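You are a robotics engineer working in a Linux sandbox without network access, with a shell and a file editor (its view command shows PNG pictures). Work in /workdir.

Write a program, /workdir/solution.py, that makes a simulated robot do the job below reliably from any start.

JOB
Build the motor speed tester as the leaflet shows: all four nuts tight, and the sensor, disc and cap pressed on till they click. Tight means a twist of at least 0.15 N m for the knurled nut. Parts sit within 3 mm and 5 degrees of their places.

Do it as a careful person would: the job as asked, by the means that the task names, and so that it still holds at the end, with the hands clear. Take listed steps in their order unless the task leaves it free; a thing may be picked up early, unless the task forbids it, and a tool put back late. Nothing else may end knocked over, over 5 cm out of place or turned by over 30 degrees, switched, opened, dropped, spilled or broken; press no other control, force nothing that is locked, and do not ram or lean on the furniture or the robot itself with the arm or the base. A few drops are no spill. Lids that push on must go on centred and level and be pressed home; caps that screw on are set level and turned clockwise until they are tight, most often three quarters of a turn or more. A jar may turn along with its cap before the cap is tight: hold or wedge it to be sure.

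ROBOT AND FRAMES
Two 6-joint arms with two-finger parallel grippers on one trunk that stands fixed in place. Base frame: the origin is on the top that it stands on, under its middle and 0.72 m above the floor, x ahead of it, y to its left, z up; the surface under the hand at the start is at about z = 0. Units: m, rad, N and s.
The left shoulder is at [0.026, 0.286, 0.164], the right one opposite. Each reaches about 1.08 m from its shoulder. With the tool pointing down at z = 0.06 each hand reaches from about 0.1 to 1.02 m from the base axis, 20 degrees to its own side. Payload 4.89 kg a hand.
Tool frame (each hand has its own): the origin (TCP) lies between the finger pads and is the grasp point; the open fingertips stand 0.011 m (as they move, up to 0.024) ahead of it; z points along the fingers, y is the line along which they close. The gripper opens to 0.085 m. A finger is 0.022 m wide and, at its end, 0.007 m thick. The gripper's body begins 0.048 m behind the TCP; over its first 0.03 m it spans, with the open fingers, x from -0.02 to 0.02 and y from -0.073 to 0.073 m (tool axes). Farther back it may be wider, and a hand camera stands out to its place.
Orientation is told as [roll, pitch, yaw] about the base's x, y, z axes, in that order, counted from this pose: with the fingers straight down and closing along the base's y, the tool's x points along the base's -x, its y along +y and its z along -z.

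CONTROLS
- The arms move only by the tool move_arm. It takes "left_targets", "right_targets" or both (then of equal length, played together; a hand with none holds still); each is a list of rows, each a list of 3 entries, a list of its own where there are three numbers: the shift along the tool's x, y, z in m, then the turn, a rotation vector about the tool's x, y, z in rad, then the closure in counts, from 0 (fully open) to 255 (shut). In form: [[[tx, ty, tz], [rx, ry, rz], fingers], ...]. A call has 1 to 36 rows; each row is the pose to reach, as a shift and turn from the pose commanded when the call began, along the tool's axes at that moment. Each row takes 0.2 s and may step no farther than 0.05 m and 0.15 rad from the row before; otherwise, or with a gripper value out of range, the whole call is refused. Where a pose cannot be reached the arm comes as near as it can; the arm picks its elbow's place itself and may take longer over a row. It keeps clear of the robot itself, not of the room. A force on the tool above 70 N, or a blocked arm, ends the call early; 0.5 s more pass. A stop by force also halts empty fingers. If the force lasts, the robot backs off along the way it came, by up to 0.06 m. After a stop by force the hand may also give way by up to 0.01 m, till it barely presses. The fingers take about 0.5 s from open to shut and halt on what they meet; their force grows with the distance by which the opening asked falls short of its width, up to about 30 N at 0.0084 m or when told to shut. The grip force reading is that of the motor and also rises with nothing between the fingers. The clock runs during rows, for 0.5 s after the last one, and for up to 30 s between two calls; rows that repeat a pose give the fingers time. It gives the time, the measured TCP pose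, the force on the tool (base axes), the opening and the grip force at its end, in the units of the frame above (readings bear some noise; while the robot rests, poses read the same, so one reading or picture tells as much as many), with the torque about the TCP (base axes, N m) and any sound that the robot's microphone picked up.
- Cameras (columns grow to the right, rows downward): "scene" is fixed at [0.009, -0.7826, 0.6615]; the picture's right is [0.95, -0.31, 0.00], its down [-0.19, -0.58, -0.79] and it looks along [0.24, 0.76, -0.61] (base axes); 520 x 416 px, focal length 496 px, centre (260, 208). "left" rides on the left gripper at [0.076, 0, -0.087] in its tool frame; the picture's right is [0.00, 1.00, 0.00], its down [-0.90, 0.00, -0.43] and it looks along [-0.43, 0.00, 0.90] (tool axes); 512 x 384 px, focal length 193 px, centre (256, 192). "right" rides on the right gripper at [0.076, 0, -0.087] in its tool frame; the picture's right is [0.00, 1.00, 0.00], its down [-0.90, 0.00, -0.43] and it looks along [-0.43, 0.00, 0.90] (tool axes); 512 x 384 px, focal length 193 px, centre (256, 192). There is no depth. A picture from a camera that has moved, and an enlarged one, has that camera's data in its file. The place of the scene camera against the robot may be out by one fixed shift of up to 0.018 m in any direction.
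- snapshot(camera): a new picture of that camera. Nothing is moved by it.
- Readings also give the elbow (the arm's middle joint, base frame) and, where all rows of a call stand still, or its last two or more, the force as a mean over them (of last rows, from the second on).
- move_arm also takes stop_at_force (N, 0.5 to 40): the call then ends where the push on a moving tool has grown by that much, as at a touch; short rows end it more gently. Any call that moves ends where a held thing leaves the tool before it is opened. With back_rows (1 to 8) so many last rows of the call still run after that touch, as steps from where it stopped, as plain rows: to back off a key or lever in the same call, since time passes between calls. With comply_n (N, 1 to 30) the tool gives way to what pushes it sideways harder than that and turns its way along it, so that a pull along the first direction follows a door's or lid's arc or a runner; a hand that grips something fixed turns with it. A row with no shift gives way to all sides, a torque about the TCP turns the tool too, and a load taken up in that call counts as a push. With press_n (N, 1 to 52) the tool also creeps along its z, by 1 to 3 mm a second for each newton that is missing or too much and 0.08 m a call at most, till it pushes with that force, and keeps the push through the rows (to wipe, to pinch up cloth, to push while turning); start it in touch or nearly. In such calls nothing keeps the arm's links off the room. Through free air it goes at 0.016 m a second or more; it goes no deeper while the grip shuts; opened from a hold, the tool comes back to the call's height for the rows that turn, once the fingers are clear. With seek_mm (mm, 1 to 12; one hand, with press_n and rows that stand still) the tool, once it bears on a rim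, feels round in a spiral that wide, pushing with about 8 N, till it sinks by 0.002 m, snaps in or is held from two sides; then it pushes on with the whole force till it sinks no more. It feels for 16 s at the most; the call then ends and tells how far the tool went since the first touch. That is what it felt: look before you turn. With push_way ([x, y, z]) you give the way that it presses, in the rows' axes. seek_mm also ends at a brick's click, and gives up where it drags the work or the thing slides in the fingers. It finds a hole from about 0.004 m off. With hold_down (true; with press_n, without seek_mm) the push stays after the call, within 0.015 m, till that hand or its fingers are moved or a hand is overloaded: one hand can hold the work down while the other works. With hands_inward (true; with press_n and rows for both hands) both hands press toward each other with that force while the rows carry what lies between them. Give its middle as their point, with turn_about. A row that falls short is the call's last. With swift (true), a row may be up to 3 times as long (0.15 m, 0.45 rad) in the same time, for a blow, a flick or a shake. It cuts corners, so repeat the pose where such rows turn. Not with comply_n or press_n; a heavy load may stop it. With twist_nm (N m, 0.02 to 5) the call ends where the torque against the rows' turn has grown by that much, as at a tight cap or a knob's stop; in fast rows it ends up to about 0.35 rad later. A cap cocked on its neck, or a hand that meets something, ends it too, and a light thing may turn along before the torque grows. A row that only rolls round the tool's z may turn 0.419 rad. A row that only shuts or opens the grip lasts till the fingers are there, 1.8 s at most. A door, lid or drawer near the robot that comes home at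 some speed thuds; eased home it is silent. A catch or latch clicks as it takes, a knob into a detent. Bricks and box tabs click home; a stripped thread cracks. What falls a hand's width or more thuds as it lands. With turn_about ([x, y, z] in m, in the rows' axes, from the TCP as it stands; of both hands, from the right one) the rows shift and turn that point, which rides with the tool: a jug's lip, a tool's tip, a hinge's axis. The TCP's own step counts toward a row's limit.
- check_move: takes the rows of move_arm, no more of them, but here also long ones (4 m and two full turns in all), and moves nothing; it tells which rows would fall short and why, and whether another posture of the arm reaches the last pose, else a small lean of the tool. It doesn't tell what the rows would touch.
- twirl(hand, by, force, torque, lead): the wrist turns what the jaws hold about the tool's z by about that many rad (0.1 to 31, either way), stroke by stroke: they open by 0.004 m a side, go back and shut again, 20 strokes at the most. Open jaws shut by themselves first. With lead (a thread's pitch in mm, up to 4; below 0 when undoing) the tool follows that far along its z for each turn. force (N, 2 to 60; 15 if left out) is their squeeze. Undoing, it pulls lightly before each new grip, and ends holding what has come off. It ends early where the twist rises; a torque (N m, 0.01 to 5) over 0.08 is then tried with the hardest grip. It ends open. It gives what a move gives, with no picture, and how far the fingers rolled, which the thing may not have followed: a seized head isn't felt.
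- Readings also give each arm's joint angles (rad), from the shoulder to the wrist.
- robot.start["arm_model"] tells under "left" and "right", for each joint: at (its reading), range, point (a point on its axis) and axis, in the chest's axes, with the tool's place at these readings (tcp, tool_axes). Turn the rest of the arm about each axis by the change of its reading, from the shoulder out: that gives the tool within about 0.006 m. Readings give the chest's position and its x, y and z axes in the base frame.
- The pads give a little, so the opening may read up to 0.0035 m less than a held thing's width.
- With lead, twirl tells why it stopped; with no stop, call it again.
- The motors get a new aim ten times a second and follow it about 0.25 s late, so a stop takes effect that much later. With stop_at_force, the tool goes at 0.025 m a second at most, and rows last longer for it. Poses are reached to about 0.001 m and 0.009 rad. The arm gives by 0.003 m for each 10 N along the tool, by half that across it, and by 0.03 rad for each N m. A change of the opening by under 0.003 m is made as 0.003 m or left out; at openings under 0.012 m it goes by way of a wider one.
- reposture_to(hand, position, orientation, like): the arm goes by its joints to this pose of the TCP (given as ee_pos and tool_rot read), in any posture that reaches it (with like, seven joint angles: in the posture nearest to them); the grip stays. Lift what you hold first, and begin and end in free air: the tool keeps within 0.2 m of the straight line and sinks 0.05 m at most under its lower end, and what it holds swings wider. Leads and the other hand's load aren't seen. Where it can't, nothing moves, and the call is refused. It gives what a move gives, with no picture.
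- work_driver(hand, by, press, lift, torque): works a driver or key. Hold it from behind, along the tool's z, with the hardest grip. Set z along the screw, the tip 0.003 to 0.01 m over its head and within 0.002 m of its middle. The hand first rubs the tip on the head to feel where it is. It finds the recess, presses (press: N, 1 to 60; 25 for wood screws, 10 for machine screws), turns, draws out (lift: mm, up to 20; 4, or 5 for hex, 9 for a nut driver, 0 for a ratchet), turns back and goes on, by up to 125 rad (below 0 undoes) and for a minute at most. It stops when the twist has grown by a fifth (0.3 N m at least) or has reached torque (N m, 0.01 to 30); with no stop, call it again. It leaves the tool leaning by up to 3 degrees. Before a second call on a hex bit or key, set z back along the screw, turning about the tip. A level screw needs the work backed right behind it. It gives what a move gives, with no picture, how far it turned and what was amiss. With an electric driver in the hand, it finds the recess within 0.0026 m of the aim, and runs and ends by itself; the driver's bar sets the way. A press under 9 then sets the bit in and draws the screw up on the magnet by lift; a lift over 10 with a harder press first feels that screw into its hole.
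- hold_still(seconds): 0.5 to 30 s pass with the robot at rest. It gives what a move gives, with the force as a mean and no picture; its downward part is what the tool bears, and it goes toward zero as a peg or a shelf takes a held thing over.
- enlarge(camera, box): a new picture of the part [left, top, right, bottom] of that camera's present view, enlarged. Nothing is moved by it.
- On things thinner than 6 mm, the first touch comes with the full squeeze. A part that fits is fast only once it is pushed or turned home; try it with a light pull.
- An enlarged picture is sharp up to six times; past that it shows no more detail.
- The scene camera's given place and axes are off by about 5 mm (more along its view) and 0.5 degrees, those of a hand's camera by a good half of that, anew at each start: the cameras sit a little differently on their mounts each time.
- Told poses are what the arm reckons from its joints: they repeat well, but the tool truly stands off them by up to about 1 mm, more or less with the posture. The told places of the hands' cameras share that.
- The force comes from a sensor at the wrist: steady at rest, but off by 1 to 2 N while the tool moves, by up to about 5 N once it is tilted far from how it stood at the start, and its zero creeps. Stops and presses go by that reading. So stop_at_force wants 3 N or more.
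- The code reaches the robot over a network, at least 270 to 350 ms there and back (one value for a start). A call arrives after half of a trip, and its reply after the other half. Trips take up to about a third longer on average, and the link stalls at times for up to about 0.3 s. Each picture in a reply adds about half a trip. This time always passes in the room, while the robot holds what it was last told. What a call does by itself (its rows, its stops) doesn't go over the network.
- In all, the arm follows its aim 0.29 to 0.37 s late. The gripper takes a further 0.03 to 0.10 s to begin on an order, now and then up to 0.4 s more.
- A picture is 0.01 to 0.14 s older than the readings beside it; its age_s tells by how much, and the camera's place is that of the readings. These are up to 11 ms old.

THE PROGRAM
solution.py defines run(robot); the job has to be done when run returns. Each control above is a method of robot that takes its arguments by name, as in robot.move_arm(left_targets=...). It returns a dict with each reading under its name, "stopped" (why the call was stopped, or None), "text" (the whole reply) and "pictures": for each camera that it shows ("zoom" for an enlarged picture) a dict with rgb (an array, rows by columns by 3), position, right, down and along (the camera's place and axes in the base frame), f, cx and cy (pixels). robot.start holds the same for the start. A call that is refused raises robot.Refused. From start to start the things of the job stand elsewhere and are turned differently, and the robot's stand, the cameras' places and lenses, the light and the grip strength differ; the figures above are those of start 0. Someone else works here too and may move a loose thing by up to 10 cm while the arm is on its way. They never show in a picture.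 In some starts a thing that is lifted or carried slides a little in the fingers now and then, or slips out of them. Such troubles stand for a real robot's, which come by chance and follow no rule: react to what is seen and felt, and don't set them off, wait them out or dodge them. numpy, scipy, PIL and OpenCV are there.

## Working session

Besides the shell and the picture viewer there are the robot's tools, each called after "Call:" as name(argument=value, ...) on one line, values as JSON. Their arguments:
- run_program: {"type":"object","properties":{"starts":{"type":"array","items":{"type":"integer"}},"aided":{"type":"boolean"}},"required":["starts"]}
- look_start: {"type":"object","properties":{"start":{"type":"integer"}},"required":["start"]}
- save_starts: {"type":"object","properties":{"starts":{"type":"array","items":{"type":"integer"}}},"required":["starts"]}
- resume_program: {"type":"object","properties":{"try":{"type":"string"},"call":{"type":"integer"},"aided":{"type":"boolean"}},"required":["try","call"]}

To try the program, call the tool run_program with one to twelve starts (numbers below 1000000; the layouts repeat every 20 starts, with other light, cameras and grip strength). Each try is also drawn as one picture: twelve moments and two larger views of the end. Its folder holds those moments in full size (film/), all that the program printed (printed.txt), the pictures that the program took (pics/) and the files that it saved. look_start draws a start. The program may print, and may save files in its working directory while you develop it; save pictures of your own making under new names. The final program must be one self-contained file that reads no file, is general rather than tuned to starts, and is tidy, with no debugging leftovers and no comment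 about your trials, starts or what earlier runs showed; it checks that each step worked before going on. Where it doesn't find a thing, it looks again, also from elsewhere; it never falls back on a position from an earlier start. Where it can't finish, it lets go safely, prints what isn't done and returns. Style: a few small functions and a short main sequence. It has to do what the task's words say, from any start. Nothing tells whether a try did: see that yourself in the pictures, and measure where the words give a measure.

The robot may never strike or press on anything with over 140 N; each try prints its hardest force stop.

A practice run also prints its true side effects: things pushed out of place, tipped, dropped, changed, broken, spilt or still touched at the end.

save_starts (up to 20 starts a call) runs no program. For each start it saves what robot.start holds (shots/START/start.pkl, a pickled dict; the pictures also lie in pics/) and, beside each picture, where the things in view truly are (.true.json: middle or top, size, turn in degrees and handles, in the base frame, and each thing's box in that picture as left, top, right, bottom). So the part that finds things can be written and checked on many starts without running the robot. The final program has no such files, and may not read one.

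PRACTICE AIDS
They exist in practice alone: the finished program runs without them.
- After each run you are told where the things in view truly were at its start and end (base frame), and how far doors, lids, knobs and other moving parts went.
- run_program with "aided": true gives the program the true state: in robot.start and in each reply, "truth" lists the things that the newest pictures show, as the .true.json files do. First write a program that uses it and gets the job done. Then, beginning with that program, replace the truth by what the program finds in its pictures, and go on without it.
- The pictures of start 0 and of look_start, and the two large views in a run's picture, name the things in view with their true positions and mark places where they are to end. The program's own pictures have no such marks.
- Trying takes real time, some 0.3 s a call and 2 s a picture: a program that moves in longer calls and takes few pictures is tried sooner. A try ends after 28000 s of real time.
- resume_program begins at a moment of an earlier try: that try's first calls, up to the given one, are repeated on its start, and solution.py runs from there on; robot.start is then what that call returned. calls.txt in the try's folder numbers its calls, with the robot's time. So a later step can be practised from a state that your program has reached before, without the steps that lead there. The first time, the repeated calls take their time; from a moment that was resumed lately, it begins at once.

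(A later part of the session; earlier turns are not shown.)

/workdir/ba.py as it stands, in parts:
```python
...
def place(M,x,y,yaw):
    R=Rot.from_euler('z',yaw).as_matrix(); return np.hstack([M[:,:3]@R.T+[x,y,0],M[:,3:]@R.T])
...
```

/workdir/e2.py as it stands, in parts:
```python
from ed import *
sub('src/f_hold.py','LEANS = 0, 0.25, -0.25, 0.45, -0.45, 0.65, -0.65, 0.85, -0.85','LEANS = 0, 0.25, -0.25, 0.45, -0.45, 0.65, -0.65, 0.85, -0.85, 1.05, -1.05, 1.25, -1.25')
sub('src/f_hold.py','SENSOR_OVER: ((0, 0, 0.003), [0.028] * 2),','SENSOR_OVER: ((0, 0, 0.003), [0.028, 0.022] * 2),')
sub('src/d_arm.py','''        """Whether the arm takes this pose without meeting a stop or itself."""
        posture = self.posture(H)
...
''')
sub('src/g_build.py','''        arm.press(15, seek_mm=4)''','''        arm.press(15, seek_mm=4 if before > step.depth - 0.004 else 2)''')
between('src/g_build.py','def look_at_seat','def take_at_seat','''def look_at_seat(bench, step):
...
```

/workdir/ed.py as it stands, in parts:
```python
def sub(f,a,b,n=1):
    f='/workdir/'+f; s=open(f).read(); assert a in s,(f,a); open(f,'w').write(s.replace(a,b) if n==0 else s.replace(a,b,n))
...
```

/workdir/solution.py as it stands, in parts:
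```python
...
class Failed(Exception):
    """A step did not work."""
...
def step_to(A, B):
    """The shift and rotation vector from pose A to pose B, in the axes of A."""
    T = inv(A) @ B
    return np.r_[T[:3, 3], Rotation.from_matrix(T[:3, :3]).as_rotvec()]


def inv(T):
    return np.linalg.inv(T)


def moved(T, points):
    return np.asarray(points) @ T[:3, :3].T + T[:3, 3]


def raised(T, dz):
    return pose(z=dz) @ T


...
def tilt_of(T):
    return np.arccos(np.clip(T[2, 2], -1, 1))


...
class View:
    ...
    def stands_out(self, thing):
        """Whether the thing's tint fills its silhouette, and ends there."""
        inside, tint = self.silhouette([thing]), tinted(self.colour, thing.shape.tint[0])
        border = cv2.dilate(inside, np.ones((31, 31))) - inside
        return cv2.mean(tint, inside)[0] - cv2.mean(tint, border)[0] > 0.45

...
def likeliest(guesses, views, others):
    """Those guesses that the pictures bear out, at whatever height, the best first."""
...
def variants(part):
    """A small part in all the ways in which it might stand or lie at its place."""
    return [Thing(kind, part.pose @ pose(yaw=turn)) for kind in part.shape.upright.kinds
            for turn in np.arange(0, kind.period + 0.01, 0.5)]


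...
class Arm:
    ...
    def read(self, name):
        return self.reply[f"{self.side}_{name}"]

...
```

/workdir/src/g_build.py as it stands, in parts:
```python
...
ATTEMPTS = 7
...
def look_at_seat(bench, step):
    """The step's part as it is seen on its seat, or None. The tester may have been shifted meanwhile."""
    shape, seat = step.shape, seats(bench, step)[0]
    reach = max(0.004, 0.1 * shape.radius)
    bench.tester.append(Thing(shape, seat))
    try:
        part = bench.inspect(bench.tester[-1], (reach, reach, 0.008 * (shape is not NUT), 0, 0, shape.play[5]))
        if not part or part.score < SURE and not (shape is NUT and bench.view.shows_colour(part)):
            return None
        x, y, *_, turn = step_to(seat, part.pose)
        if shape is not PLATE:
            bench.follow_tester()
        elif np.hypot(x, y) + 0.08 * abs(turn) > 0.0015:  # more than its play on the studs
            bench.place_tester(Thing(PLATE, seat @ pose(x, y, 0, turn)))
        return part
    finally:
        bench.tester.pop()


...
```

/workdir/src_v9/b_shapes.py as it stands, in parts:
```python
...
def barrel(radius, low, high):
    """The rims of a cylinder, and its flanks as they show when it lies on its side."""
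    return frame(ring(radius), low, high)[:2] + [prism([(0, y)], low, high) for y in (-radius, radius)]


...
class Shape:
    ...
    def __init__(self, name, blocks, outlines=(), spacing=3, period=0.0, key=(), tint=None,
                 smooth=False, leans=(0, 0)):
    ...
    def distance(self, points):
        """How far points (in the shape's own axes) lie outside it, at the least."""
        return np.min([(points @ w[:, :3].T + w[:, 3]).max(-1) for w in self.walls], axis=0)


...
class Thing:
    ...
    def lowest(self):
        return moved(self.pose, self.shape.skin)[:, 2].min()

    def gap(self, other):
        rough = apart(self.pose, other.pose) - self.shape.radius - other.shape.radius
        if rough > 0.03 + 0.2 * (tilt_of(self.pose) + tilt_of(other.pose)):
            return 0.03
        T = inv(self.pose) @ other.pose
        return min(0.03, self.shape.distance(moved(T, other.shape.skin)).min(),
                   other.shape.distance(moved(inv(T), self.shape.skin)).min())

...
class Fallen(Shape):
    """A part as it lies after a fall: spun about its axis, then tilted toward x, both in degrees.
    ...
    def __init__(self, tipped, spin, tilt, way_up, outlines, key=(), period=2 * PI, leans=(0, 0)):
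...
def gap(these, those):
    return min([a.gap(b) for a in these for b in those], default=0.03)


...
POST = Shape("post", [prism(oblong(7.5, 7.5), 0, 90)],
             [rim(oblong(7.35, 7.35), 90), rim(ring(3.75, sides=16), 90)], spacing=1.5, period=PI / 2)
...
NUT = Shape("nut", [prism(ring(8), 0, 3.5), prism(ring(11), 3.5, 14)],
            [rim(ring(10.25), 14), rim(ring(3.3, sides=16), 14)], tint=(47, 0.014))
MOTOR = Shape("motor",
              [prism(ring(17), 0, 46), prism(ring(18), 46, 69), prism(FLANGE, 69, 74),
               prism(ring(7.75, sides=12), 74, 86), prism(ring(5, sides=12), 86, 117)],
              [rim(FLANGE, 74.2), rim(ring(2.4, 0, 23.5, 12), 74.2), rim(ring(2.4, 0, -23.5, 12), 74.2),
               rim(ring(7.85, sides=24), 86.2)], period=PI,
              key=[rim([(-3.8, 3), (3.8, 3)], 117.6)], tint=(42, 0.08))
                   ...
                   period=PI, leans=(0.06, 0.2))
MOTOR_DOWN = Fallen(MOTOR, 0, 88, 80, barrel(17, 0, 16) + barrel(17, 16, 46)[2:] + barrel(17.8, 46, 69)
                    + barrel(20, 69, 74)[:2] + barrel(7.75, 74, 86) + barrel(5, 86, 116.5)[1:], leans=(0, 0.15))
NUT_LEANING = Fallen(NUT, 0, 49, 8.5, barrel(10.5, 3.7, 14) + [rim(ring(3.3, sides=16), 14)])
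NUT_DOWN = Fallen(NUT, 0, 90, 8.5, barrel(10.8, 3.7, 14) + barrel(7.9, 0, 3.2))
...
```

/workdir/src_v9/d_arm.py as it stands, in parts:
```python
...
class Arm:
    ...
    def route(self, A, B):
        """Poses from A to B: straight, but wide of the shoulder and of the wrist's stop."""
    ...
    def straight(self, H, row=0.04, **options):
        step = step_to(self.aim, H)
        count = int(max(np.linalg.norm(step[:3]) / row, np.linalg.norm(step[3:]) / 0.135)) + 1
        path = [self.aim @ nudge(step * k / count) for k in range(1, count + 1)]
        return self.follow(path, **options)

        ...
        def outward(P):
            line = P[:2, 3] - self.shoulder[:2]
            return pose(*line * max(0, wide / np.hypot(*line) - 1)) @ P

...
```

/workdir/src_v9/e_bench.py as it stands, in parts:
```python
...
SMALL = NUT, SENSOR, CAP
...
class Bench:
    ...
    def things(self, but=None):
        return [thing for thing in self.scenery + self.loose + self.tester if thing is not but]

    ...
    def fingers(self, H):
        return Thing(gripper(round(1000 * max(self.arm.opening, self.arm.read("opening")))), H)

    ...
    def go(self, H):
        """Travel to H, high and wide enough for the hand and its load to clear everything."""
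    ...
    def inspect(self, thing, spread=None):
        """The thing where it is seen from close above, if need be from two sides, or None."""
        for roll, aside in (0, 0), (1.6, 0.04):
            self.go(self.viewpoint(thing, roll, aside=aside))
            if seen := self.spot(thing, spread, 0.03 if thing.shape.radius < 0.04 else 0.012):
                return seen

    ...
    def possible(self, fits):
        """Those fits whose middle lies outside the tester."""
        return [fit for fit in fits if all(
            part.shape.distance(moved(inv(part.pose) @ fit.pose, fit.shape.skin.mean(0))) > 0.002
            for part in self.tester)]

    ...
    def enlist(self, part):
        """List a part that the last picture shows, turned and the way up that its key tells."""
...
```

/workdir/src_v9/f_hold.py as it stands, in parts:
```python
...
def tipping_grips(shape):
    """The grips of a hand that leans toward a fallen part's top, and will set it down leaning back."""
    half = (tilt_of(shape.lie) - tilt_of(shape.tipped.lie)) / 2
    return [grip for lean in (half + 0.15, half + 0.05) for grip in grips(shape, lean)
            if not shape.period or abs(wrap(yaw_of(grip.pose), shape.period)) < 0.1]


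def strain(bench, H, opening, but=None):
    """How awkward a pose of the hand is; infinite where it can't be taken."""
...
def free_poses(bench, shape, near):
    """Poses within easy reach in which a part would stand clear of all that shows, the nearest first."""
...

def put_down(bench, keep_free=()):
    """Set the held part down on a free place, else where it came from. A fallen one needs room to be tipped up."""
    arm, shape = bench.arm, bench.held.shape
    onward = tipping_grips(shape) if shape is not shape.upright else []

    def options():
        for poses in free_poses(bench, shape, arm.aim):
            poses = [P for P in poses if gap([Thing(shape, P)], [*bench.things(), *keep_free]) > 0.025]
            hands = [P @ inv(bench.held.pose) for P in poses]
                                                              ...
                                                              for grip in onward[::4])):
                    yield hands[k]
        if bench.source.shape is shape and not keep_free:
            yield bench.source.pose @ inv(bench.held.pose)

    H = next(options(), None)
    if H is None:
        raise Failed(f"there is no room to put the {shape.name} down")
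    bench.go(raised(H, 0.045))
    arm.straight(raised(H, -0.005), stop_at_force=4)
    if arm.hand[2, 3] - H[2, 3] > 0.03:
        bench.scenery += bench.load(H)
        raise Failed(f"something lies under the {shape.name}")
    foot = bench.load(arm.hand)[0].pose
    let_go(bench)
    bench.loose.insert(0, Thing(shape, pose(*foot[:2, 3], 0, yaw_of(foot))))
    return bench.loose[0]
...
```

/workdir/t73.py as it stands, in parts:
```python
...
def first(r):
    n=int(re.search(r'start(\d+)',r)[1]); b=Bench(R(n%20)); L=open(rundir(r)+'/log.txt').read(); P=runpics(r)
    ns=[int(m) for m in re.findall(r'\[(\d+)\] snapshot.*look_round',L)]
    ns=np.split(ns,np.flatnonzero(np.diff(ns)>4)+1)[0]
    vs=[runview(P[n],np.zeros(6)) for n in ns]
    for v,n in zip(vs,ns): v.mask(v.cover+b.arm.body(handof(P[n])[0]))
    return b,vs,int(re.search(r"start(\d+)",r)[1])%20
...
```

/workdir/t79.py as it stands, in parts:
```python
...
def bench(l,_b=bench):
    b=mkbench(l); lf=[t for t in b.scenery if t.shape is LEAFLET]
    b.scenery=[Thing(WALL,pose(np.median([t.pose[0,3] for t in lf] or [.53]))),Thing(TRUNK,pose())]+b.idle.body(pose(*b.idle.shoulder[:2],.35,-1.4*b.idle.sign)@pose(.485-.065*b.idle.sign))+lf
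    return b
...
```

```bash
cd /workdir; awk 'length>110{print FNR": "$0}' solution.py; cat > unused.py <<'E'
import ast,re,collections
src=open('/workdir/solution.py').read(); t=ast.parse(src)
loads=collections.Counter(n.id for n in ast.walk(t) if isinstance(n,ast.Name) and isinstance(n.ctx,ast.Load))
attrs=collections.Counter(n.attr for n in ast.walk(t) if isinstance(n,ast.Attribute) and isinstance(n.ctx,ast.Load))
for n in t.body:
    if isinstance(n,(ast.Import,ast.ImportFrom)):
        for a in n.names:
            if not loads[(a.asname or a.name)]: print('import',a.name)
    if isinstance(n,(ast.FunctionDef,ast.ClassDef)) and not loads[n.name]: print('def',n.name)
    if isinstance(n,ast.Assign):
        for m in ast.walk(n):
            if isinstance(m,ast.Name) and isinstance(m.ctx,ast.Store) and not loads[m.id]: print('const',m.id)
    if isinstance(n,ast.ClassDef):
        for m in n.body:
            if isinstance(m,ast.FunctionDef) and not attrs[m.name] and m.name!='__init__': print('method',n.name,m.name)
for n in ast.walk(t):
    if isinstance(n,ast.Attribute) and isinstance(n.ctx,ast.Store) and not attrs[n.attr]: print('attr',n.attr,n.lineno)
    if isinstance(n,ast.FunctionDef):
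        ld={m.id for m in ast.walk(n) if isinstance(m,ast.Name) and isinstance(m.ctx,ast.Load)}
        st={m.id for m in ast.walk(n) if isinstance(m,ast.Name) and isinstance(m.ctx,ast.Store)}|{a.arg for a in n.args.args}
        for x in st-ld-{'_','self'}: print('local',n.name,x)
        if n.end_lineno-n.lineno>24: print('long',n.name,n.end_lineno-n.lineno)
E
python3 unused.py
```

```text
201:         super().__init__(part.name, blocks, outlines, 3 if any(leans) else 1.5, period, key, tint, leans=leans)
256:                     + barrel(20, 69, 74)[:2] + barrel(7.75, 74, 86) + barrel(5, 86, 116.5)[1:], leans=(0, 0.15))
691:         """The arm's heading, its wrist's roll, its upper arm's lean and its last joints; None out of reach."""
732:         return all(thing.shape.distance(moved(inv(thing.pose), points)).min() > margin for thing, margin in margins)
820:         return [[P for ends in zip(leg, leg[1:]) if abs(step_to(*ends)).max() > 1e-4 for P in self.route(*ends)]
915:         """The share of the place round a thing that the fitted plate hides from the camera, with the hand at H."""
1046:             fits = self.possible(likeliest(variants(here[0]) if shape in SMALL else here[:5], views, self.tester))
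1047:             if fits and fits[0].score > enough and (shape not in SMALL or any(v.stands_out(fits[0]) for v in views)):
1177:     """The grips that can take the part from where it lies and have not failed there; of each choice, easy ones first."""
1269:     """Set the held part down on a free place, else where it came from. A fallen one needs room to be tipped up."""
1280:                 if strains[k] < np.inf and (not onward or any(strain(bench, poses[k] @ grip.pose, grip.opening) < 1.2
1516:     """Press the held part on until it clicks. The disc has play on its shaft, and stays turned as it clicks."""
1534:         part = bench.inspect(bench.tester[-1], (reach, reach, 0.008 * (shape is not NUT), 0, 0, shape.play[5]))
1565:     if np.hypot(*miss[:2]) > 0.0027 or miss[2] > 0.003 or abs(askew) > (0.055 if step.shape is POST else 0.08):
1606:         if bench.held and arm.straight(raised(arm.aim, 0.04), stop_at_force=12) and arm.read("opening") > 0.003:
1618:     if bench.held and (mishaps % 2 == 0 or bench.held.shape is not step.shape or tilt_of(bench.held.pose) > 0.1):
def run
long put_down 29
```

```bash
cd /workdir; python3 - <<'E'
from ed import sub
f='src/b_shapes.py'
sub(f,'''        super().__init__(part.name, blocks, outlines, 3 if any(leans) else 1.5, period, key, tint, leans=leans)
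''','''        spacing = 3 if any(leans) else 1.5
        super().__init__(part.name, blocks, outlines, spacing, period, key, tint, leans=leans)
''')
sub(f,'''MOTOR_DOWN = Fallen(MOTOR, 0, 88, 80, barrel(17, 0, 16) + barrel(17, 16, 46)[2:] + barrel(17.8, 46, 69)
                    + barrel(20, 69, 74)[:2] + barrel(7.75, 74, 86) + barrel(5, 86, 116.5)[1:], leans=(0, 0.15))
''','''MOTOR_EDGES = (barrel(17, 0, 16) + barrel(17, 16, 46)[2:] + barrel(17.8, 46, 69)
               + barrel(20, 69, 74)[:2] + barrel(7.75, 74, 86) + barrel(5, 86, 116.5)[1:])
MOTOR_DOWN = Fallen(MOTOR, 0, 88, 80, MOTOR_EDGES, leans=(0, 0.15))
''')
f='src/d_arm.py'
sub(f,'''"""The arm's heading, its wrist's roll, its upper arm's lean and its last joints; None out of reach."""''',
      '''"""The arm's heading, wrist roll, upper arm's lean and last joints; None out of reach."""''')
sub(f,'''        return all(thing.shape.distance(moved(inv(thing.pose), points)).min() > margin for thing, margin in margins)
''','''        return all(thing.shape.distance(moved(inv(thing.pose), points)).min() > margin
                   for thing, margin in margins)
''')
sub(f,'''        return [[P for ends in zip(leg, leg[1:]) if abs(step_to(*ends)).max() > 1e-4 for P in self.route(*ends)]
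                for leg in ([self.aim, A], [A, outward(A), outward(B), B], [B, H])]
''','''        return [[P for ends in zip(leg, leg[1:]) if abs(step_to(*ends)).max() > 1e-4
                 for P in self.route(*ends)]
                for leg in ([self.aim, A], [A, outward(A), outward(B), B], [B, H])]
''')
f='src/e_bench.py'
sub(f,'''"""The share of the place round a thing that the fitted plate hides from the camera, with the hand at H."""''',
      '''"""How much of the place round a thing the fitted plate hides from the camera of a hand at H."""''')
sub(f,'''            fits = self.possible(likeliest(variants(here[0]) if shape in SMALL else here[:5], views, self.tester))
            if fits and fits[0].score > enough and (shape not in SMALL or any(v.stands_out(fits[0]) for v in views)):
                return self.enlist(fits[0])
''','''            guesses = variants(here[0]) if shape in SMALL else here[:5]
            for fit in self.possible(likeliest(guesses, views, self.tester))[:1]:
                if fit.score > enough and (shape not in SMALL or any(view.stands_out(fit) for view in views)):
                    return self.enlist(fit)
''')
f='src/f_hold.py'
sub(f,'''"""The grips that can take the part from where it lies and have not failed there; of each choice, easy ones first."""''',
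      '''"""The grips that can take the part where it lies and have not failed there, choice by choice."""''')
s=open('/workdir/'+f).read()
i=s.index('def put_down('); j=s.index('    bench.go(raised(H, 0.045))')
new='''def landings(bench, keep_free):
    """Poses of the hand that set the held part on a free place. A fallen one needs room to be tipped up."""
    arm, shape = bench.arm, bench.held.shape
    onward = tipping_grips(shape)[::4] if shape is not shape.upright else []
    for poses in free_poses(bench, shape, arm.aim):
        poses = [P for P in poses if gap([Thing(shape, P)], [*bench.things(), *keep_free]) > 0.025]
        hands = [P @ inv(bench.held.pose) for P in poses]
        hands = [raised(H, max(0, -bench.fingers(H).lowest())) for H in hands]
        strains = [strain(bench, H, arm.read("opening") + 0.008) for H in hands]
        for k in np.argsort(strains):
            later = (strain(bench, poses[k] @ grip.pose, grip.opening) < 1.2 for grip in onward)
            if strains[k] < np.inf and (not onward or any(later)):
                yield hands[k]
    if bench.source.shape is shape and not keep_free:
        yield bench.source.pose @ inv(bench.held.pose)


def put_down(bench, keep_free=()):
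    """Set the held part down on a free place, else where it came from."""
    arm, shape = bench.arm, bench.held.shape
    H = next(landings(bench, keep_free), None)
    if H is None:
        raise Failed(f"there is no room to put the {shape.name} down")
'''
open('/workdir/'+f,'w').write(s[:i]+new+s[j:])
f='src/g_build.py'
sub(f,'''"""Press the held part on until it clicks. The disc has play on its shaft, and stays turned as it clicks."""''',
      '''"""Press the held part on until it clicks. The disc has play on its shaft until then."""''')
sub(f,'''    reach = max(0.004, 0.1 * shape.radius)
''','''    reach = max(0.004, 0.1 * shape.radius)
    spread = reach, reach, 0.008 * (shape is not NUT), 0, 0, shape.play[5]
''')
sub(f,'''bench.inspect(bench.tester[-1], (reach, reach, 0.008 * (shape is not NUT), 0, 0, shape.play[5]))''','''bench.inspect(bench.tester[-1], spread)''')
sub(f,'''    if np.hypot(*miss[:2]) > 0.0027 or miss[2] > 0.003 or abs(askew) > (0.055 if step.shape is POST else 0.08):
''','''    leeway = 0.055 if step.shape is POST else 0.08  # the nuts may yet turn a post a little
    if np.hypot(*miss[:2]) > 0.0027 or miss[2] > 0.003 or abs(askew) > leeway:
''')
sub(f,'''        if bench.held and arm.straight(raised(arm.aim, 0.04), stop_at_force=12) and arm.read("opening") > 0.003:
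''','''        lifted = bench.held and arm.straight(raised(arm.aim, 0.04), stop_at_force=12)
        if lifted and arm.read("opening") > 0.003:
''')
sub(f,'''    if bench.held and (mishaps % 2 == 0 or bench.held.shape is not step.shape or tilt_of(bench.held.pose) > 0.1):
        put_down(bench)
''','''    held = bench.held
    if held and (mishaps % 2 == 0 or held.shape is not step.shape or tilt_of(held.pose) > 0.1):
        put_down(bench)
''')
E
./build.sh final; awk 'length>110{print FNR": "$0}' solution.py; python3 unused.py; grep -n "#" solution.py
```

```text
def run
30:# ---------------------------------------------------------------- poses
82:# ---------------------------------------------------------------- shapes (drawn in mm)
271:OVERTURNED = {NUT: NUT_OVER, CAP: CAP_OVER}  # their outlines are much like those of the upright parts
277:WALL = Shape("wall", [prism(oblong(100, 1000, 300), 0, 700)])  # seen from a leaflet's foot
306:# ---------------------------------------------------------------- pictures
308:SEEN, SURE, PLAIN = 0.45, 0.65, 0.85  # shares of an outline that a picture has to show
403:# ---------------------------------------------------------------- finding things on the table
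506:# ---------------------------------------------------------------- measuring things
667:# ---------------------------------------------------------------- the arm
840:# ---------------------------------------------------------------- the bench
848:CONVINCING = {POST: (0.7, PLAIN), MOTOR: (SEEN, SEEN)}  # in one picture and in two close ones
894:            if np.all(room > np.minimum(0, np.maximum.accumulate(room) - 0.003)):  # it may leave a tight spot
1105:# ---------------------------------------------------------------- taking hold and putting down
1115:HOLDS = {  # where the fingertips meet, and the widths at even turns round the part
1241:    narrow = shape in (POST, SENSOR)  # between the pads, their size does not tell their depth
1327:# ---------------------------------------------------------------- making room to work
1400:# ---------------------------------------------------------------- building
1548:        elif np.hypot(x, y) + 0.08 * abs(turn) > 0.0015:  # more than its play on the studs
1573:    leeway = 0.055 if step.shape is POST else 0.08  # the nuts may yet turn a post a little
```

```bash
cd /workdir; python3 - <<'E'
from ed import sub
sub('src/g_build.py','  # the nuts may yet turn a post a little','  # a post can be taken again and turned')
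E
./build.sh
tail -3 solution.py
```

```text
_pd=put_down
def put_down(bench,keep_free=()):
    r=_pd(bench,keep_free); _R[0].note('PUT',r); return r
```

Call:
run_program(starts=[240,243,244,247,248,249,251,253,257,258])

```text
start 240: the program ran to its end; ended at 1369 s after 359 calls; force stops 0; side effects: none; picture: runs/033_start240/film.png
truly, at the start (base frame, m): steel base middle [0.167, 0.124, 0.06], turned 106.0 degrees; square post middle [0.356, 0.036, 0.053], turned -89.0 degrees; square post middle [0.4, 0.037, 0.053], turned -89.0 degrees; square post middle [0.357, -0.008, 0.053], turned -89.0 degrees; square post middle [0.401, -0.007, 0.053], turned -89.0 degrees; top plate middle [0.485, 0.184, 0.008], turned -5.0 degrees; test motor middle [0.377, -0.212, 0.059], turned 37.0 degrees; speed sensor middle [0.494, -0.361, 0.01], turned -110.0 degrees; striped disc middle [0.33, -0.348, 0.009], turned -29.0 degrees; knurled nut middle [0.353, 0.202, 0.007], turned 56.0 degrees; knurled nut middle [0.203, -0.023, 0.007], turned -130.0 degrees; knurled nut middle [0.338, 0.149, 0.007], turned 88.0 degrees; fuse middle [0.491, -0.508, 0.016], turned -90.0 degrees; speed tester leaflet middle [0.626, -0.1, 0.133], turned -90.0 degrees; fuse middle [0.455, -0.508, 0.016], turned -90.0 degrees; fuse block middle [0.473, -0.508, 0.005], turned -90.0 degrees
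truly, at the end (base frame, m): steel base middle [0.166, 0.122, 0.06], turned 105.0 degrees; square post middle [0.163, 0.039, 0.059], turned -74.0 degrees; square post middle [0.121, 0.193, 0.059], turned -164.0 degrees; square post middle [0.211, 0.052, 0.059], turned -165.0 degrees; square post middle [0.169, 0.206, 0.059], turned -165.0 degrees; top plate middle [0.166, 0.122, 0.111], turned 105.0 degrees; test motor middle [0.167, 0.122, 0.102], turned 106.0 degrees; speed sensor middle [0.176, 0.085, 0.115], turned -75.0 degrees; striped disc middle [0.167, 0.122, 0.138], turned 105.0 degrees; shaft cap middle [0.167, 0.122, 0.157], turned -136.0 degrees; knurled nut middle [0.12, 0.193, 0.119], turned 45.0 degrees; knurled nut middle [0.169, 0.206, 0.119], turned -176.0 degrees; knurled nut middle [0.163, 0.039, 0.119], turned 111.0 degrees; knurled nut middle [0.211, 0.052, 0.119], turned 47.0 degrees; orange banana plug middle [0.279, 0.305, 0.006], turned -90.0 degrees; orange banana plug middle [0.279, 0.335, 0.006], turned -90.0 degrees
The tester is built.

start 243: the program ran to its end; ended at 1572 s after 452 calls; force stops 0; side effects: none; picture: runs/033_start243/film.png
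truly, at the start (base frame, m): steel base middle [0.219, -0.085, 0.06], turned -77.0 degrees; square post middle [0.373, -0.02, 0.053], turned -72.0 degrees; square post middle [0.414, -0.006, 0.053], turned -72.0 degrees; square post middle [0.386, -0.061, 0.053], turned -72.0 degrees; square post middle [0.428, -0.048, 0.053], turned -72.0 degrees; top plate middle [0.479, -0.197, 0.02], turned -90.0 degrees; test motor middle [0.363, -0.485, 0.059], turned -174.0 degrees; speed sensor middle [0.223, -0.48, 0.01], turned 178.0 degrees; striped disc middle [0.36, -0.352, 0.009], turned 49.0 degrees; shaft cap middle [0.491, -0.426, 0.01], turned 139.0 degrees; knurled nut middle [0.351, -0.191, 0.007], turned -63.0 degrees; knurled nut middle [0.294, -0.234, 0.007], turned -11.0 degrees; knurled nut middle [0.272, 0.093, 0.007], turned -161.0 degrees; knurled nut middle [0.463, 0.098, 0.007], turned 17.0 degrees; relay middle [0.419, -0.562, 0.013], turned -90.0 degrees; motor driver middle [0.367, -0.562, 0.012], turned -90.0 degrees
truly, at the end (base frame, m): steel base middle [0.217, -0.086, 0.06], turned -77.0 degrees; square post middle [0.211, -0.17, 0.059], turned -77.0 degrees; square post middle [0.174, -0.014, 0.059], turned -77.0 degrees; square post middle [0.26, -0.159, 0.059], turned -77.0 degrees; square post middle [0.223, -0.003, 0.059], turned -166.0 degrees; top plate middle [0.217, -0.086, 0.111], turned -77.0 degrees; test motor middle [0.217, -0.085, 0.102], turned -77.0 degrees; speed sensor middle [0.208, -0.048, 0.115], turned 103.0 degrees; striped disc middle [0.217, -0.085, 0.138], turned -77.0 degrees; shaft cap middle [0.217, -0.085, 0.157], turned 179.0 degrees; knurled nut middle [0.211, -0.17, 0.119], turned 15.0 degrees; knurled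 nut middle [0.259, -0.158, 0.119], turned -82.0 degrees; knurled nut middle [0.174, -0.014, 0.119], turned 125.0 degrees; knurled nut middle [0.223, -0.003, 0.119], turned -23.0 degrees; peg board middle [0.4, -0.034, 0.013], turned -72.0 degrees; orange banana plug middle [0.279, 0.205, 0.006], turned -90.0 degrees
While at the nut: the part slipped out of the fingers.
While at the nut: the part slipped out of the fingers.
The tester is built.

start 244: the program ran to its end; ended at 1483 s after 409 calls; force stops 0; side effects: none; picture: runs/033_start244/film.png
truly, at the start (base frame, m): steel base middle [0.175, -0.154, 0.06], turned 174.0 degrees; square post middle [0.362, 0.118, 0.053], turned -74.0 degrees; square post middle [0.405, 0.129, 0.053], turned -74.0 degrees; square post middle [0.374, 0.075, 0.053], turned -74.0 degrees; square post middle [0.416, 0.087, 0.053], turned -74.0 degrees; top plate middle [0.415, -0.117, 0.02], turned -88.0 degrees; test motor middle [0.473, -0.379, 0.059], turned -74.0 degrees; speed sensor middle [0.445, -0.281, 0.01], turned -73.0 degrees; striped disc middle [0.236, -0.306, 0.009], turned -180.0 degrees; knurled nut middle [0.223, 0.018, 0.007], turned 27.0 degrees; knurled nut middle [0.277, 0.069, 0.007], turned -136.0 degrees; knurled nut middle [0.23, 0.104, 0.007], turned 176.0 degrees; knurled nut middle [0.307, 0.231, 0.007], turned 111.0 degrees; speed tester leaflet middle [0.586, -0.112, 0.133], turned -90.0 degrees; fuse middle [0.405, -0.508, 0.016], turned -90.0 degrees; fuse middle [0.441, -0.508, 0.016], turned -90.0 degrees
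truly, at the end (base frame, m): steel base middle [0.174, -0.156, 0.06], turned 174.0 degrees; square post middle [0.251, -0.19, 0.059], turned -7.0 degrees; square post middle [0.091, -0.173, 0.059], turned -96.0 degrees; square post middle [0.256, -0.14, 0.059], turned -7.0 degrees; square post middle [0.097, -0.122, 0.059], turned -96.0 degrees; top plate middle [0.174, -0.156, 0.111], turned 174.0 degrees; test motor middle [0.174, -0.157, 0.102], turned 174.0 degrees; speed sensor middle [0.213, -0.161, 0.115], turned -6.0 degrees; striped disc middle [0.174, -0.157, 0.138], turned 174.0 degrees; shaft cap middle [0.174, -0.157, 0.157], turned -121.0 degrees; knurled nut middle [0.256, -0.14, 0.119], turned -6.0 degrees; knurled nut middle [0.097, -0.122, 0.119], turned -170.0 degrees; knurled nut middle [0.251, -0.19, 0.119], turned 41.0 degrees; knurled nut middle [0.092, -0.172, 0.119], turned 38.0 degrees; plate rest middle [0.415, -0.117, 0.006], turned -88.0 degrees; peg board middle [0.389, 0.102, 0.013], turned -75.0 degrees
While at the nut: the part slipped out of the fingers.
The tester is built.

start 247: the program ran to its end; ended at 1964 s after 618 calls; force stops 0; side effects: none; picture: runs/033_start247/film.png
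truly, at the start (base frame, m): steel base middle [0.362, -0.123, 0.06], turned -92.0 degrees; square post middle [0.336, 0.13, 0.053], turned -125.0 degrees; square post middle [0.373, 0.105, 0.053], turned -125.0 degrees; square post middle [0.311, 0.093, 0.053], turned -125.0 degrees; square post middle [0.348, 0.068, 0.053], turned -125.0 degrees; top plate middle [0.249, -0.072, 0.008], turned 89.0 degrees; test motor middle [0.594, -0.378, 0.059], turned -80.0 degrees; speed sensor middle [0.475, -0.204, 0.01], turned -121.0 degrees; striped disc middle [0.348, -0.334, 0.009], turned -97.0 degrees; shaft cap middle [0.203, -0.237, 0.01], turned 92.0 degrees; knurled nut middle [0.21, 0.067, 0.007], turned 176.0 degrees; knurled nut middle [0.473, 0.026, 0.007], turned 37.0 degrees; knurled nut middle [0.514, 0.17, 0.007], turned -8.0 degrees; knurled nut middle [0.207, 0.143, 0.007], turned -110.0 degrees; speed tester leaflet middle [0.619, -0.096, 0.133], turned -89.0 degrees; plate rest middle [0.47, -0.1, 0.006], turned -90.0 degrees
truly, at the end (base frame, m): steel base middle [0.36, -0.123, 0.06], turned -92.0 degrees; square post middle [0.339, -0.042, 0.059], turned 178.0 degrees; square post middle [0.388, -0.044, 0.059], turned -92.0 degrees; square post middle [0.333, -0.202, 0.059], turned 178.0 degrees; square post middle [0.383, -0.204, 0.059], turned 178.0 degrees; top plate middle [0.361, -0.123, 0.111], turned 88.0 degrees; test motor middle [0.361, -0.123, 0.102], turned 88.0 degrees; speed sensor middle [0.36, -0.162, 0.115], turned -93.0 degrees; striped disc middle [0.361, -0.123, 0.138], turned 88.0 degrees; shaft cap middle [0.361, -0.123, 0.157], turned -150.0 degrees; knurled nut middle [0.383, -0.204, 0.119], turned 104.0 degrees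; knurled nut middle [0.388, -0.044, 0.119], turned 42.0 degrees; knurled nut middle [0.338, -0.042, 0.119], turned 78.0 degrees; knurled nut middle [0.333, -0.202, 0.119], turned -179.0 degrees; speed tester leaflet middle [0.619, -0.096, 0.133], turned -89.0 degrees; plate rest middle [0.47, -0.1, 0.006], turned -90.0 degrees
While at the nut: the nut is no longer there.
While at the nut: no nut is to be seen within reach.
While at the nut: the arm did not get there.
The tester is built.

start 248: the program ran to its end; ended at 1411 s after 399 calls; force stops 0; side effects: none; picture: runs/033_start248/film.png
truly, at the start (base frame, m): steel base middle [0.376, -0.126, 0.06], turned -88.0 degrees; square post middle [0.308, 0.11, 0.053], turned -83.0 degrees; square post middle [0.351, 0.115, 0.053], turned -83.0 degrees; square post middle [0.313, 0.066, 0.053], turned -83.0 degrees; square post middle [0.357, 0.071, 0.053], turned -83.0 degrees; top plate middle [0.194, -0.105, 0.008], turned 57.0 degrees; test motor middle [0.402, -0.321, 0.059], turned -174.0 degrees; speed sensor middle [0.486, -0.218, 0.01], turned -172.0 degrees; striped disc middle [0.22, -0.338, 0.009], turned 44.0 degrees; shaft cap middle [0.381, -0.388, 0.01], turned -141.0 degrees; knurled nut middle [0.414, 0.14, 0.007], turned -161.0 degrees; knurled nut middle [0.49, 0.146, 0.007], turned -82.0 degrees; knurled nut middle [0.321, 0.018, 0.007], turned -94.0 degrees; knurled nut middle [0.171, 0.038, 0.007], turned -109.0 degrees; speed tester leaflet middle [0.626, -0.086, 0.133], turned -89.0 degrees; fuse middle [0.491, -0.508, 0.016], turned -90.0 degrees
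truly, at the end (base frame, m): steel base middle [0.374, -0.127, 0.06], turned -88.0 degrees; square post middle [0.352, -0.207, 0.059], turned -88.0 degrees; square post middle [0.348, -0.048, 0.059], turned -178.0 degrees; square post middle [0.402, -0.206, 0.059], turned -178.0 degrees; square post middle [0.396, -0.046, 0.059], turned -178.0 degrees; top plate middle [0.375, -0.127, 0.111], turned 92.0 degrees; test motor middle [0.375, -0.126, 0.102], turned 92.0 degrees; speed sensor middle [0.376, -0.166, 0.115], turned -88.0 degrees; striped disc middle [0.375, -0.126, 0.138], turned 92.0 degrees; shaft cap middle [0.375, -0.126, 0.157], turned -34.0 degrees; knurled nut middle [0.352, -0.207, 0.119], turned 175.0 degrees; knurled nut middle [0.402, -0.206, 0.119], turned 149.0 degrees; knurled nut middle [0.347, -0.047, 0.119], turned -165.0 degrees; knurled nut middle [0.397, -0.046, 0.119], turned -164.0 degrees; speed tester leaflet middle [0.626, -0.086, 0.133], turned -89.0 degrees; plate rest middle [0.47, -0.1, 0.006], turned -90.0 degrees
While at the disc: the part slipped out of the fingers.
The tester is built.

start 249: the program ran to its end; ended at 1504 s after 447 calls; force stops 0; side effects: none; picture: runs/033_start249/film.png
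truly, at the start (base frame, m): steel base middle [0.351, -0.13, 0.06], turned -74.0 degrees; square post middle [0.396, 0.112, 0.053], turned -58.0 degrees; square post middle [0.434, 0.135, 0.053], turned -58.0 degrees; square post middle [0.42, 0.075, 0.053], turned -58.0 degrees; square post middle [0.457, 0.098, 0.053], turned -58.0 degrees; top plate middle [0.418, 0.248, 0.008], turned 172.0 degrees; test motor middle [0.522, -0.387, 0.059], turned -129.0 degrees; speed sensor middle [0.437, -0.293, 0.01], turned 171.0 degrees; striped disc middle [0.267, -0.381, 0.009], turned 169.0 degrees; shaft cap middle [0.167, -0.276, 0.01], turned 20.0 degrees; knurled nut middle [0.224, -0.01, 0.007], turned -174.0 degrees; knurled nut middle [0.332, 0.076, 0.007], turned 119.0 degrees; knurled nut middle [0.476, 0.192, 0.007], turned 65.0 degrees; knurled nut middle [0.226, -0.165, 0.007], turned 91.0 degrees; speed tester leaflet middle [0.626, -0.106, 0.133], turned -87.0 degrees; relay middle [0.419, -0.462, 0.013], turned -90.0 degrees
truly, at the end (base frame, m): steel base middle [0.349, -0.13, 0.06], turned -74.0 degrees; square post middle [0.347, -0.214, 0.059], turned -74.0 degrees; square post middle [0.304, -0.061, 0.059], turned -74.0 degrees; square post middle [0.395, -0.201, 0.059], turned -164.0 degrees; square post middle [0.352, -0.046, 0.059], turned -165.0 degrees; top plate middle [0.35, -0.131, 0.111], turned -74.0 degrees; test motor middle [0.35, -0.131, 0.102], turned -74.0 degrees; speed sensor middle [0.339, -0.093, 0.115], turned -74.0 degrees; striped disc middle [0.35, -0.131, 0.138], turned -74.0 degrees; shaft cap middle [0.35, -0.131, 0.157], turned 96.0 degrees; knurled nut middle [0.304, -0.06, 0.119], turned -168.0 degrees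; knurled nut middle [0.352, -0.047, 0.119], turned 80.0 degrees; knurled nut middle [0.347, -0.214, 0.119], turned -18.0 degrees; knurled nut middle [0.395, -0.201, 0.119], turned 51.0 degrees; plate rest middle [0.47, -0.1, 0.006], turned -90.0 degrees; speed tester leaflet middle [0.626, -0.106, 0.133], turned -87.0 degrees
While at the post: the part slipped out of the fingers.
While at the top plate: the part slipped out of the fingers.
The tester is built.

start 251: the program ran to its end; ended at 1237 s after 332 calls; force stops 0; side effects: none; picture: runs/033_start251/film.png
truly, at the start (base frame, m): steel base middle [0.19, -0.117, 0.06], turned -2.0 degrees; square post middle [0.413, 0.107, 0.053], turned -90.0 degrees; square post middle [0.457, 0.107, 0.053], turned -90.0 degrees; square post middle [0.413, 0.063, 0.053], turned -90.0 degrees; square post middle [0.457, 0.063, 0.053], turned -90.0 degrees; top plate middle [0.411, -0.071, 0.015], turned 81.0 degrees; test motor middle [0.477, -0.27, 0.059], turned 11.0 degrees; speed sensor middle [0.367, -0.287, 0.01], turned 68.0 degrees; striped disc middle [0.266, -0.27, 0.009], turned -10.0 degrees; shaft cap middle [0.564, -0.368, 0.01], turned -116.0 degrees; knurled nut middle [0.312, 0.177, 0.007], turned -31.0 degrees; control board leaflet middle [0.626, -0.69, 0.133], turned -90.0 degrees; fuse middle [0.491, -0.508, 0.016], turned -90.0 degrees; fuse middle [0.455, -0.508, 0.016], turned -90.0 degrees; fuse block middle [0.473, -0.508, 0.005], turned -90.0 degrees; relay middle [0.419, -0.462, 0.013], turned -90.0 degrees
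truly, at the end (base frame, m): steel base middle [0.189, -0.118, 0.06], turned -2.0 degrees; square post middle [0.267, -0.147, 0.059], turned -2.0 degrees; square post middle [0.108, -0.14, 0.059], turned -93.0 degrees; square post middle [0.27, -0.097, 0.059], turned -92.0 degrees; square post middle [0.11, -0.091, 0.059], turned -93.0 degrees; top plate middle [0.189, -0.119, 0.111], turned -3.0 degrees; test motor middle [0.189, -0.119, 0.102], turned -3.0 degrees; speed sensor middle [0.15, -0.117, 0.115], turned -2.0 degrees; striped disc middle [0.189, -0.119, 0.138], turned -3.0 degrees; shaft cap middle [0.189, -0.119, 0.157], turned -104.0 degrees; knurled nut middle [0.108, -0.14, 0.119], turned -156.0 degrees; knurled nut middle [0.11, -0.09, 0.119], turned -125.0 degrees; knurled nut middle [0.27, -0.097, 0.119], turned -40.0 degrees; knurled nut middle [0.268, -0.147, 0.119], turned 121.0 degrees; plate rest middle [0.446, -0.059, 0.006], turned -71.0 degrees; peg board middle [0.436, 0.085, 0.013], turned -90.0 degrees
The tester is built.

start 253: the program ran to its end; ended at 1574 s after 427 calls; force stops 0; side effects: none; picture: runs/033_start253/film.png
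truly, at the start (base frame, m): steel base middle [0.328, -0.114, 0.06], turned -108.0 degrees; square post middle [0.428, 0.092, 0.053], turned -82.0 degrees; square post middle [0.471, 0.099, 0.053], turned -82.0 degrees; square post middle [0.434, 0.049, 0.053], turned -82.0 degrees; square post middle [0.478, 0.055, 0.053], turned -82.0 degrees; top plate middle [0.458, -0.113, 0.02], turned -94.0 degrees; test motor middle [0.478, -0.255, 0.059], turned -2.0 degrees; speed sensor middle [0.538, -0.374, 0.01], turned -138.0 degrees; striped disc middle [0.337, -0.336, 0.009], turned 129.0 degrees; shaft cap middle [0.457, -0.394, 0.01], turned -158.0 degrees; knurled nut middle [0.398, 0.177, 0.007], turned 7.0 degrees; knurled nut middle [0.301, 0.061, 0.007], turned -118.0 degrees; knurled nut middle [0.291, 0.115, 0.007], turned 25.0 degrees; knurled nut middle [0.341, 0.176, 0.007], turned 11.0 degrees; control board leaflet middle [0.626, -0.69, 0.133], turned -90.0 degrees; speed tester leaflet middle [0.626, -0.1, 0.133], turned -90.0 degrees
truly, at the end (base frame, m): steel base middle [0.327, -0.115, 0.06], turned -108.0 degrees; square post middle [0.278, -0.183, 0.059], turned -108.0 degrees; square post middle [0.328, -0.031, 0.059], turned 162.0 degrees; square post middle [0.325, -0.199, 0.059], turned 162.0 degrees; square post middle [0.375, -0.047, 0.059], turned 162.0 degrees; top plate middle [0.327, -0.115, 0.111], turned -108.0 degrees; test motor middle [0.326, -0.115, 0.102], turned -108.0 degrees; speed sensor middle [0.339, -0.078, 0.115], turned -108.0 degrees; striped disc middle [0.326, -0.115, 0.138], turned -108.0 degrees; shaft cap middle [0.326, -0.115, 0.157], turned -56.0 degrees; knurled nut middle [0.328, -0.031, 0.119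], turned -27.0 degrees; knurled nut middle [0.325, -0.199, 0.119], turned 151.0 degrees; knurled nut middle [0.278, -0.183, 0.119], turned -21.0 degrees; knurled nut middle [0.375, -0.047, 0.119], turned -7.0 degrees; plate rest middle [0.458, -0.113, 0.006], turned -94.0 degrees; speed tester leaflet middle [0.626, -0.101, 0.133], turned -90.0 degrees
While at the sensor: the part slipped out of the fingers.
The tester is built.

start 257: the program ran to its end; ended at 1314 s after 343 calls; force stops 0; side effects: none; picture: runs/033_start257/film.png
truly, at the start (base frame, m): steel base middle [0.313, -0.152, 0.06], turned 174.0 degrees; square post middle [0.389, 0.042, 0.053], turned -82.0 degrees; square post middle [0.432, 0.049, 0.053], turned -82.0 degrees; square post middle [0.395, -0.001, 0.053], turned -82.0 degrees; square post middle [0.439, 0.005, 0.053], turned -82.0 degrees; top plate middle [0.188, 0.037, 0.008], turned -87.0 degrees; test motor middle [0.406, -0.284, 0.059], turned 95.0 degrees; speed sensor middle [0.412, -0.36, 0.01], turned 132.0 degrees; striped disc middle [0.246, -0.342, 0.009], turned 142.0 degrees; shaft cap middle [0.477, -0.337, 0.01], turned -167.0 degrees; knurled nut middle [0.216, 0.144, 0.007], turned -176.0 degrees; knurled nut middle [0.188, 0.03, 0.007], turned -106.0 degrees; knurled nut middle [0.318, -0.052, 0.007], turned 27.0 degrees; speed tester leaflet middle [0.622, -0.135, 0.133], turned -88.0 degrees; fuse middle [0.491, -0.508, 0.016], turned -90.0 degrees; fuse middle [0.455, -0.508, 0.016], turned -90.0 degrees
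truly, at the end (base frame, m): steel base middle [0.311, -0.155, 0.06], turned 174.0 degrees; square post middle [0.388, -0.188, 0.059], turned -5.0 degrees; square post middle [0.229, -0.171, 0.059], turned -96.0 degrees; square post middle [0.394, -0.138, 0.059], turned -95.0 degrees; square post middle [0.234, -0.121, 0.059], turned -95.0 degrees; top plate middle [0.311, -0.155, 0.111], turned 174.0 degrees; test motor middle [0.31, -0.155, 0.102], turned 174.0 degrees; speed sensor middle [0.35, -0.159, 0.115], turned 174.0 degrees; striped disc middle [0.31, -0.155, 0.138], turned 174.0 degrees; shaft cap middle [0.31, -0.155, 0.157], turned -143.0 degrees; knurled nut middle [0.393, -0.138, 0.119], turned 106.0 degrees; knurled nut middle [0.229, -0.172, 0.119], turned -12.0 degrees; knurled nut middle [0.234, -0.122, 0.119], turned 177.0 degrees; knurled nut middle [0.388, -0.188, 0.119], turned 79.0 degrees; plate rest middle [0.47, -0.1, 0.006], turned -90.0 degrees; peg board middle [0.414, 0.023, 0.013], turned -82.0 degrees
The tester is built.

start 258: the program ran to its end; ended at 1259 s after 338 calls; force stops 0; side effects: none; picture: runs/033_start258/film.png
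truly, at the start (base frame, m): steel base middle [0.351, -0.091, 0.06], turned -95.0 degrees; square post middle [0.366, 0.105, 0.053], turned -82.0 degrees; square post middle [0.41, 0.111, 0.053], turned -82.0 degrees; square post middle [0.372, 0.062, 0.053], turned -82.0 degrees; square post middle [0.416, 0.068, 0.053], turned -82.0 degrees; top plate middle [0.467, -0.145, 0.02], turned -95.0 degrees; test motor middle [0.372, -0.268, 0.059], turned 171.0 degrees; speed sensor middle [0.51, -0.36, 0.01], turned 157.0 degrees; striped disc middle [0.186, -0.302, 0.009], turned 49.0 degrees; shaft cap middle [0.447, -0.313, 0.01], turned 26.0 degrees; knurled nut middle [0.265, 0.07, 0.007], turned 156.0 degrees; knurled nut middle [0.248, -0.193, 0.007], turned 134.0 degrees; knurled nut middle [0.249, -0.107, 0.007], turned 73.0 degrees; speed tester leaflet middle [0.625, -0.078, 0.133], turned -90.0 degrees; peg board middle [0.391, 0.086, 0.013], turned -82.0 degrees; plate rest middle [0.467, -0.145, 0.006], turned -95.0 degrees
truly, at the end (base frame, m): steel base middle [0.349, -0.092, 0.06], turned -95.0 degrees; square post middle [0.317, -0.17, 0.059], turned -95.0 degrees; square post middle [0.331, -0.01, 0.059], turned 175.0 degrees; square post middle [0.366, -0.174, 0.059], turned 175.0 degrees; square post middle [0.381, -0.014, 0.059], turned 175.0 degrees; top plate middle [0.349, -0.092, 0.111], turned -95.0 degrees; test motor middle [0.349, -0.092, 0.102], turned -95.0 degrees; speed sensor middle [0.353, -0.053, 0.115], turned -95.0 degrees; striped disc middle [0.349, -0.092, 0.138], turned -95.0 degrees; shaft cap middle [0.349, -0.092, 0.157], turned 66.0 degrees; knurled nut middle [0.317, -0.169, 0.119], turned 131.0 degrees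; knurled nut middle [0.331, -0.01, 0.119], turned 83.0 degrees; knurled nut middle [0.366, -0.174, 0.119], turned 81.0 degrees; knurled nut middle [0.381, -0.015, 0.119], turned 92.0 degrees; speed tester leaflet middle [0.625, -0.078, 0.133], turned -90.0 degrees; plate rest middle [0.467, -0.145, 0.006], turned -95.0 degrees
The tester is built.
```

```bash
cd /workdir; grep -n "STEP\|FAILED\|STOCK\|RECOG\|PUT" runs/033_start247/log.txt | cut -c1-250 | sed -n 1,90p
```

```text
48:## STOCK peg b(342,99)0.63 top p(248,-71)0.88 nut(210,67)0.94 nut(208,143)0.92 nut(472,27)0.90 nut(514,171)0.90 motor(592,-377)0.47 senso(474,-203)0.61 disc(348,-335)0.61 cap(202,-237)0.82
49:## STEP 1 post after call 26 t 61.7
98:## STEP 2 post after call 48 t 116.0
141:## STEP 3 post after call 68 t 154.1
190:## STEP 4 post after call 90 t 204.9
245:## STEP 5 top plate after call 116 t 245.9
289:## STEP 6 nut after call 136 t 283.8
345:## STEP 7 nut after call 161 t 508.4
401:## STEP 8 nut after call 186 t 702.8
457:## STEP 9 nut after call 211 t 898.1
471:## RECOG 219 nut [514.0, 171.0] <nut [514.0, 170.1, 0.0] yaw0.0 tilt0.0 s0.88> [('UP', 1.0), ('NUT_OVER', 1.0), ('NUT_OVER', 0.94)]
478:## FAILED the nut is no longer there
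505:## STOCK peg b(342,99)0.85 nut(598,181)0.86 motor(594,-379)0.65 senso(474,-203)0.62 disc(348,-333)0.59 cap(202,-239)0.83
506:## STEP 9 nut after call 238 t 957.4
524:## RECOG 248 nut [598.0, 189.0] <nut [597.5, 180.6, 0.0] yaw0.0 tilt0.0 s0.89> [('UP', 0.9), ('UP', 0.89), ('NUT_OVER', 0.88)]
549:## PUT <nut [555.3, 220.4, 0.0] yaw0.2 tilt0.0 s0.00>
563:## RECOG 268 nut [555.0, 220.0] <nut [555.2, 219.7, 0.0] yaw0.0 tilt0.0 s0.93> [('NUT_OVER', 1.0), ('NUT_OVER', 1.0), ('UP', 0.94)]
588:## PUT <nut [555.4, 235.2, 0.0] yaw-0.1 tilt0.0 s0.00>
602:## RECOG 288 nut [555.0, 235.0] <nut [554.8, 235.1, 0.0] yaw0.0 tilt0.0 s0.95> [('UP', 0.95), ('NUT_OVER', 0.94), ('NUT_OVER', 0.94)]
627:## PUT <nut [554.9, 250.2, 0.0] yaw-0.2 tilt0.0 s0.00>
641:## RECOG 308 nut [555.0, 250.0] <nut [554.7, 249.9, 0.0] yaw0.0 tilt0.0 s0.99> [('NUT_OVER', 1.0), ('UP', 0.99), ('UP', 0.98)]
666:## PUT <nut [540.4, 265.3, 0.0] yaw0.1 tilt0.0 s0.00>
680:## RECOG 328 nut [540.0, 265.0] <nut [540.1, 265.1, 0.0] yaw0.0 tilt0.0 s0.99> [('NUT_OVER', 1.0), ('NUT_OVER', 1.0), ('UP', 0.99)]
705:## PUT <nut [540.1, 265.3, 0.0] yaw30.0 tilt0.0 s0.00>
719:## RECOG 348 nut [540.0, 265.0] <nut [540.0, 265.5, 0.0] yaw0.0 tilt0.0 s0.99> [('NUT_OVER', 1.0), ('NUT_OVER', 1.0), ('UP', 0.99)]
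744:## PUT <nut [540.3, 265.4, 0.0] yaw30.2 tilt0.0 s0.00>
758:## RECOG 368 nut [540.0, 265.0] <nut [540.2, 265.7, 0.0] yaw0.0 tilt0.0 s0.99> [('UP', 1.0), ('UP', 0.99), ('NUT_OVER', 0.97)]
783:## PUT <nut [540.6, 265.1, 0.0] yaw29.9 tilt0.0 s0.00>
797:## RECOG 388 nut [541.0, 265.0] <nut [540.6, 265.7, 0.0] yaw0.0 tilt0.0 s0.97> [('NUT_OVER', 1.0), ('NUT_OVER', 1.0), ('UP', 0.97)]
822:## PUT <nut [539.9, 264.7, 0.0] yaw0.1 tilt0.0 s0.00>
836:## RECOG 408 nut [540.0, 265.0] <nut [539.8, 264.6, 0.0] yaw0.0 tilt0.0 s1.00> [('NUT_OVER', 1.0), ('NUT_OVER', 1.0), ('UP', 1.0)]
840:## RECOG 410 nut [430.0, -81.0] None [('UP', 0.75), ('NUT_LEANING', 0.62), ('UP', 0.0)]
844:## RECOG 412 nut [448.0, -187.0] None [('UP', 0.54), ('UP', 0.5), ('UP', 0.44)]
860:## RECOG 422 nut [360.0, -173.0] None [('UP', 1.0), ('UP', 0.92), ('UP', 0.85)]
870:## RECOG 428 nut [364.0, -73.0] None [('UP', 0.88), ('NUT_LEANING', 0.76), ('NUT_OVER', 0.73)]
874:## RECOG 430 nut [374.0, -123.0] None []
878:## RECOG 432 nut [350.0, -122.0] None []
890:## RECOG 438 nut [598.0, 181.0] None []
902:## RECOG 444 nut [598.0, 181.0] None []
903:## FAILED no nut is to be seen within reach
910:## FAILED the arm did not get there
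937:## STOCK peg b(342,99)0.85 nut(540,265)0.83 motor(594,-379)0.47 senso(476,-205)0.63 disc(348,-335)0.63 cap(204,-237)0.84
938:## STEP 9 nut after call 463 t 1466.8
956:## RECOG 473 nut [542.0, 269.0] <nut [539.7, 264.7, 0.0] yaw0.0 tilt0.0 s0.99> [('NUT_OVER', 1.0), ('UP', 0.99), ('UP', 0.98)]
981:## PUT <nut [480.5, 250.1, 0.0] yaw29.8 tilt0.0 s0.00>
995:## RECOG 493 nut [481.0, 250.0] <nut [480.4, 250.1, 0.0] yaw0.0 tilt0.0 s0.94> [('NUT_OVER', 1.0), ('NUT_OVER', 0.97), ('UP', 0.94)]
1047:## STEP 10 motor after call 516 t 1743.9
1091:## STEP 11 sensor after call 536 t 1787.0
1137:## STEP 12 disc after call 557 t 1826.8
1188:## STEP 13 cap after call 580 t 1875.2
1217:## PUT <cap [255.3, -185.3, 0.0] yaw119.8 tilt0.0 s0.00>
```

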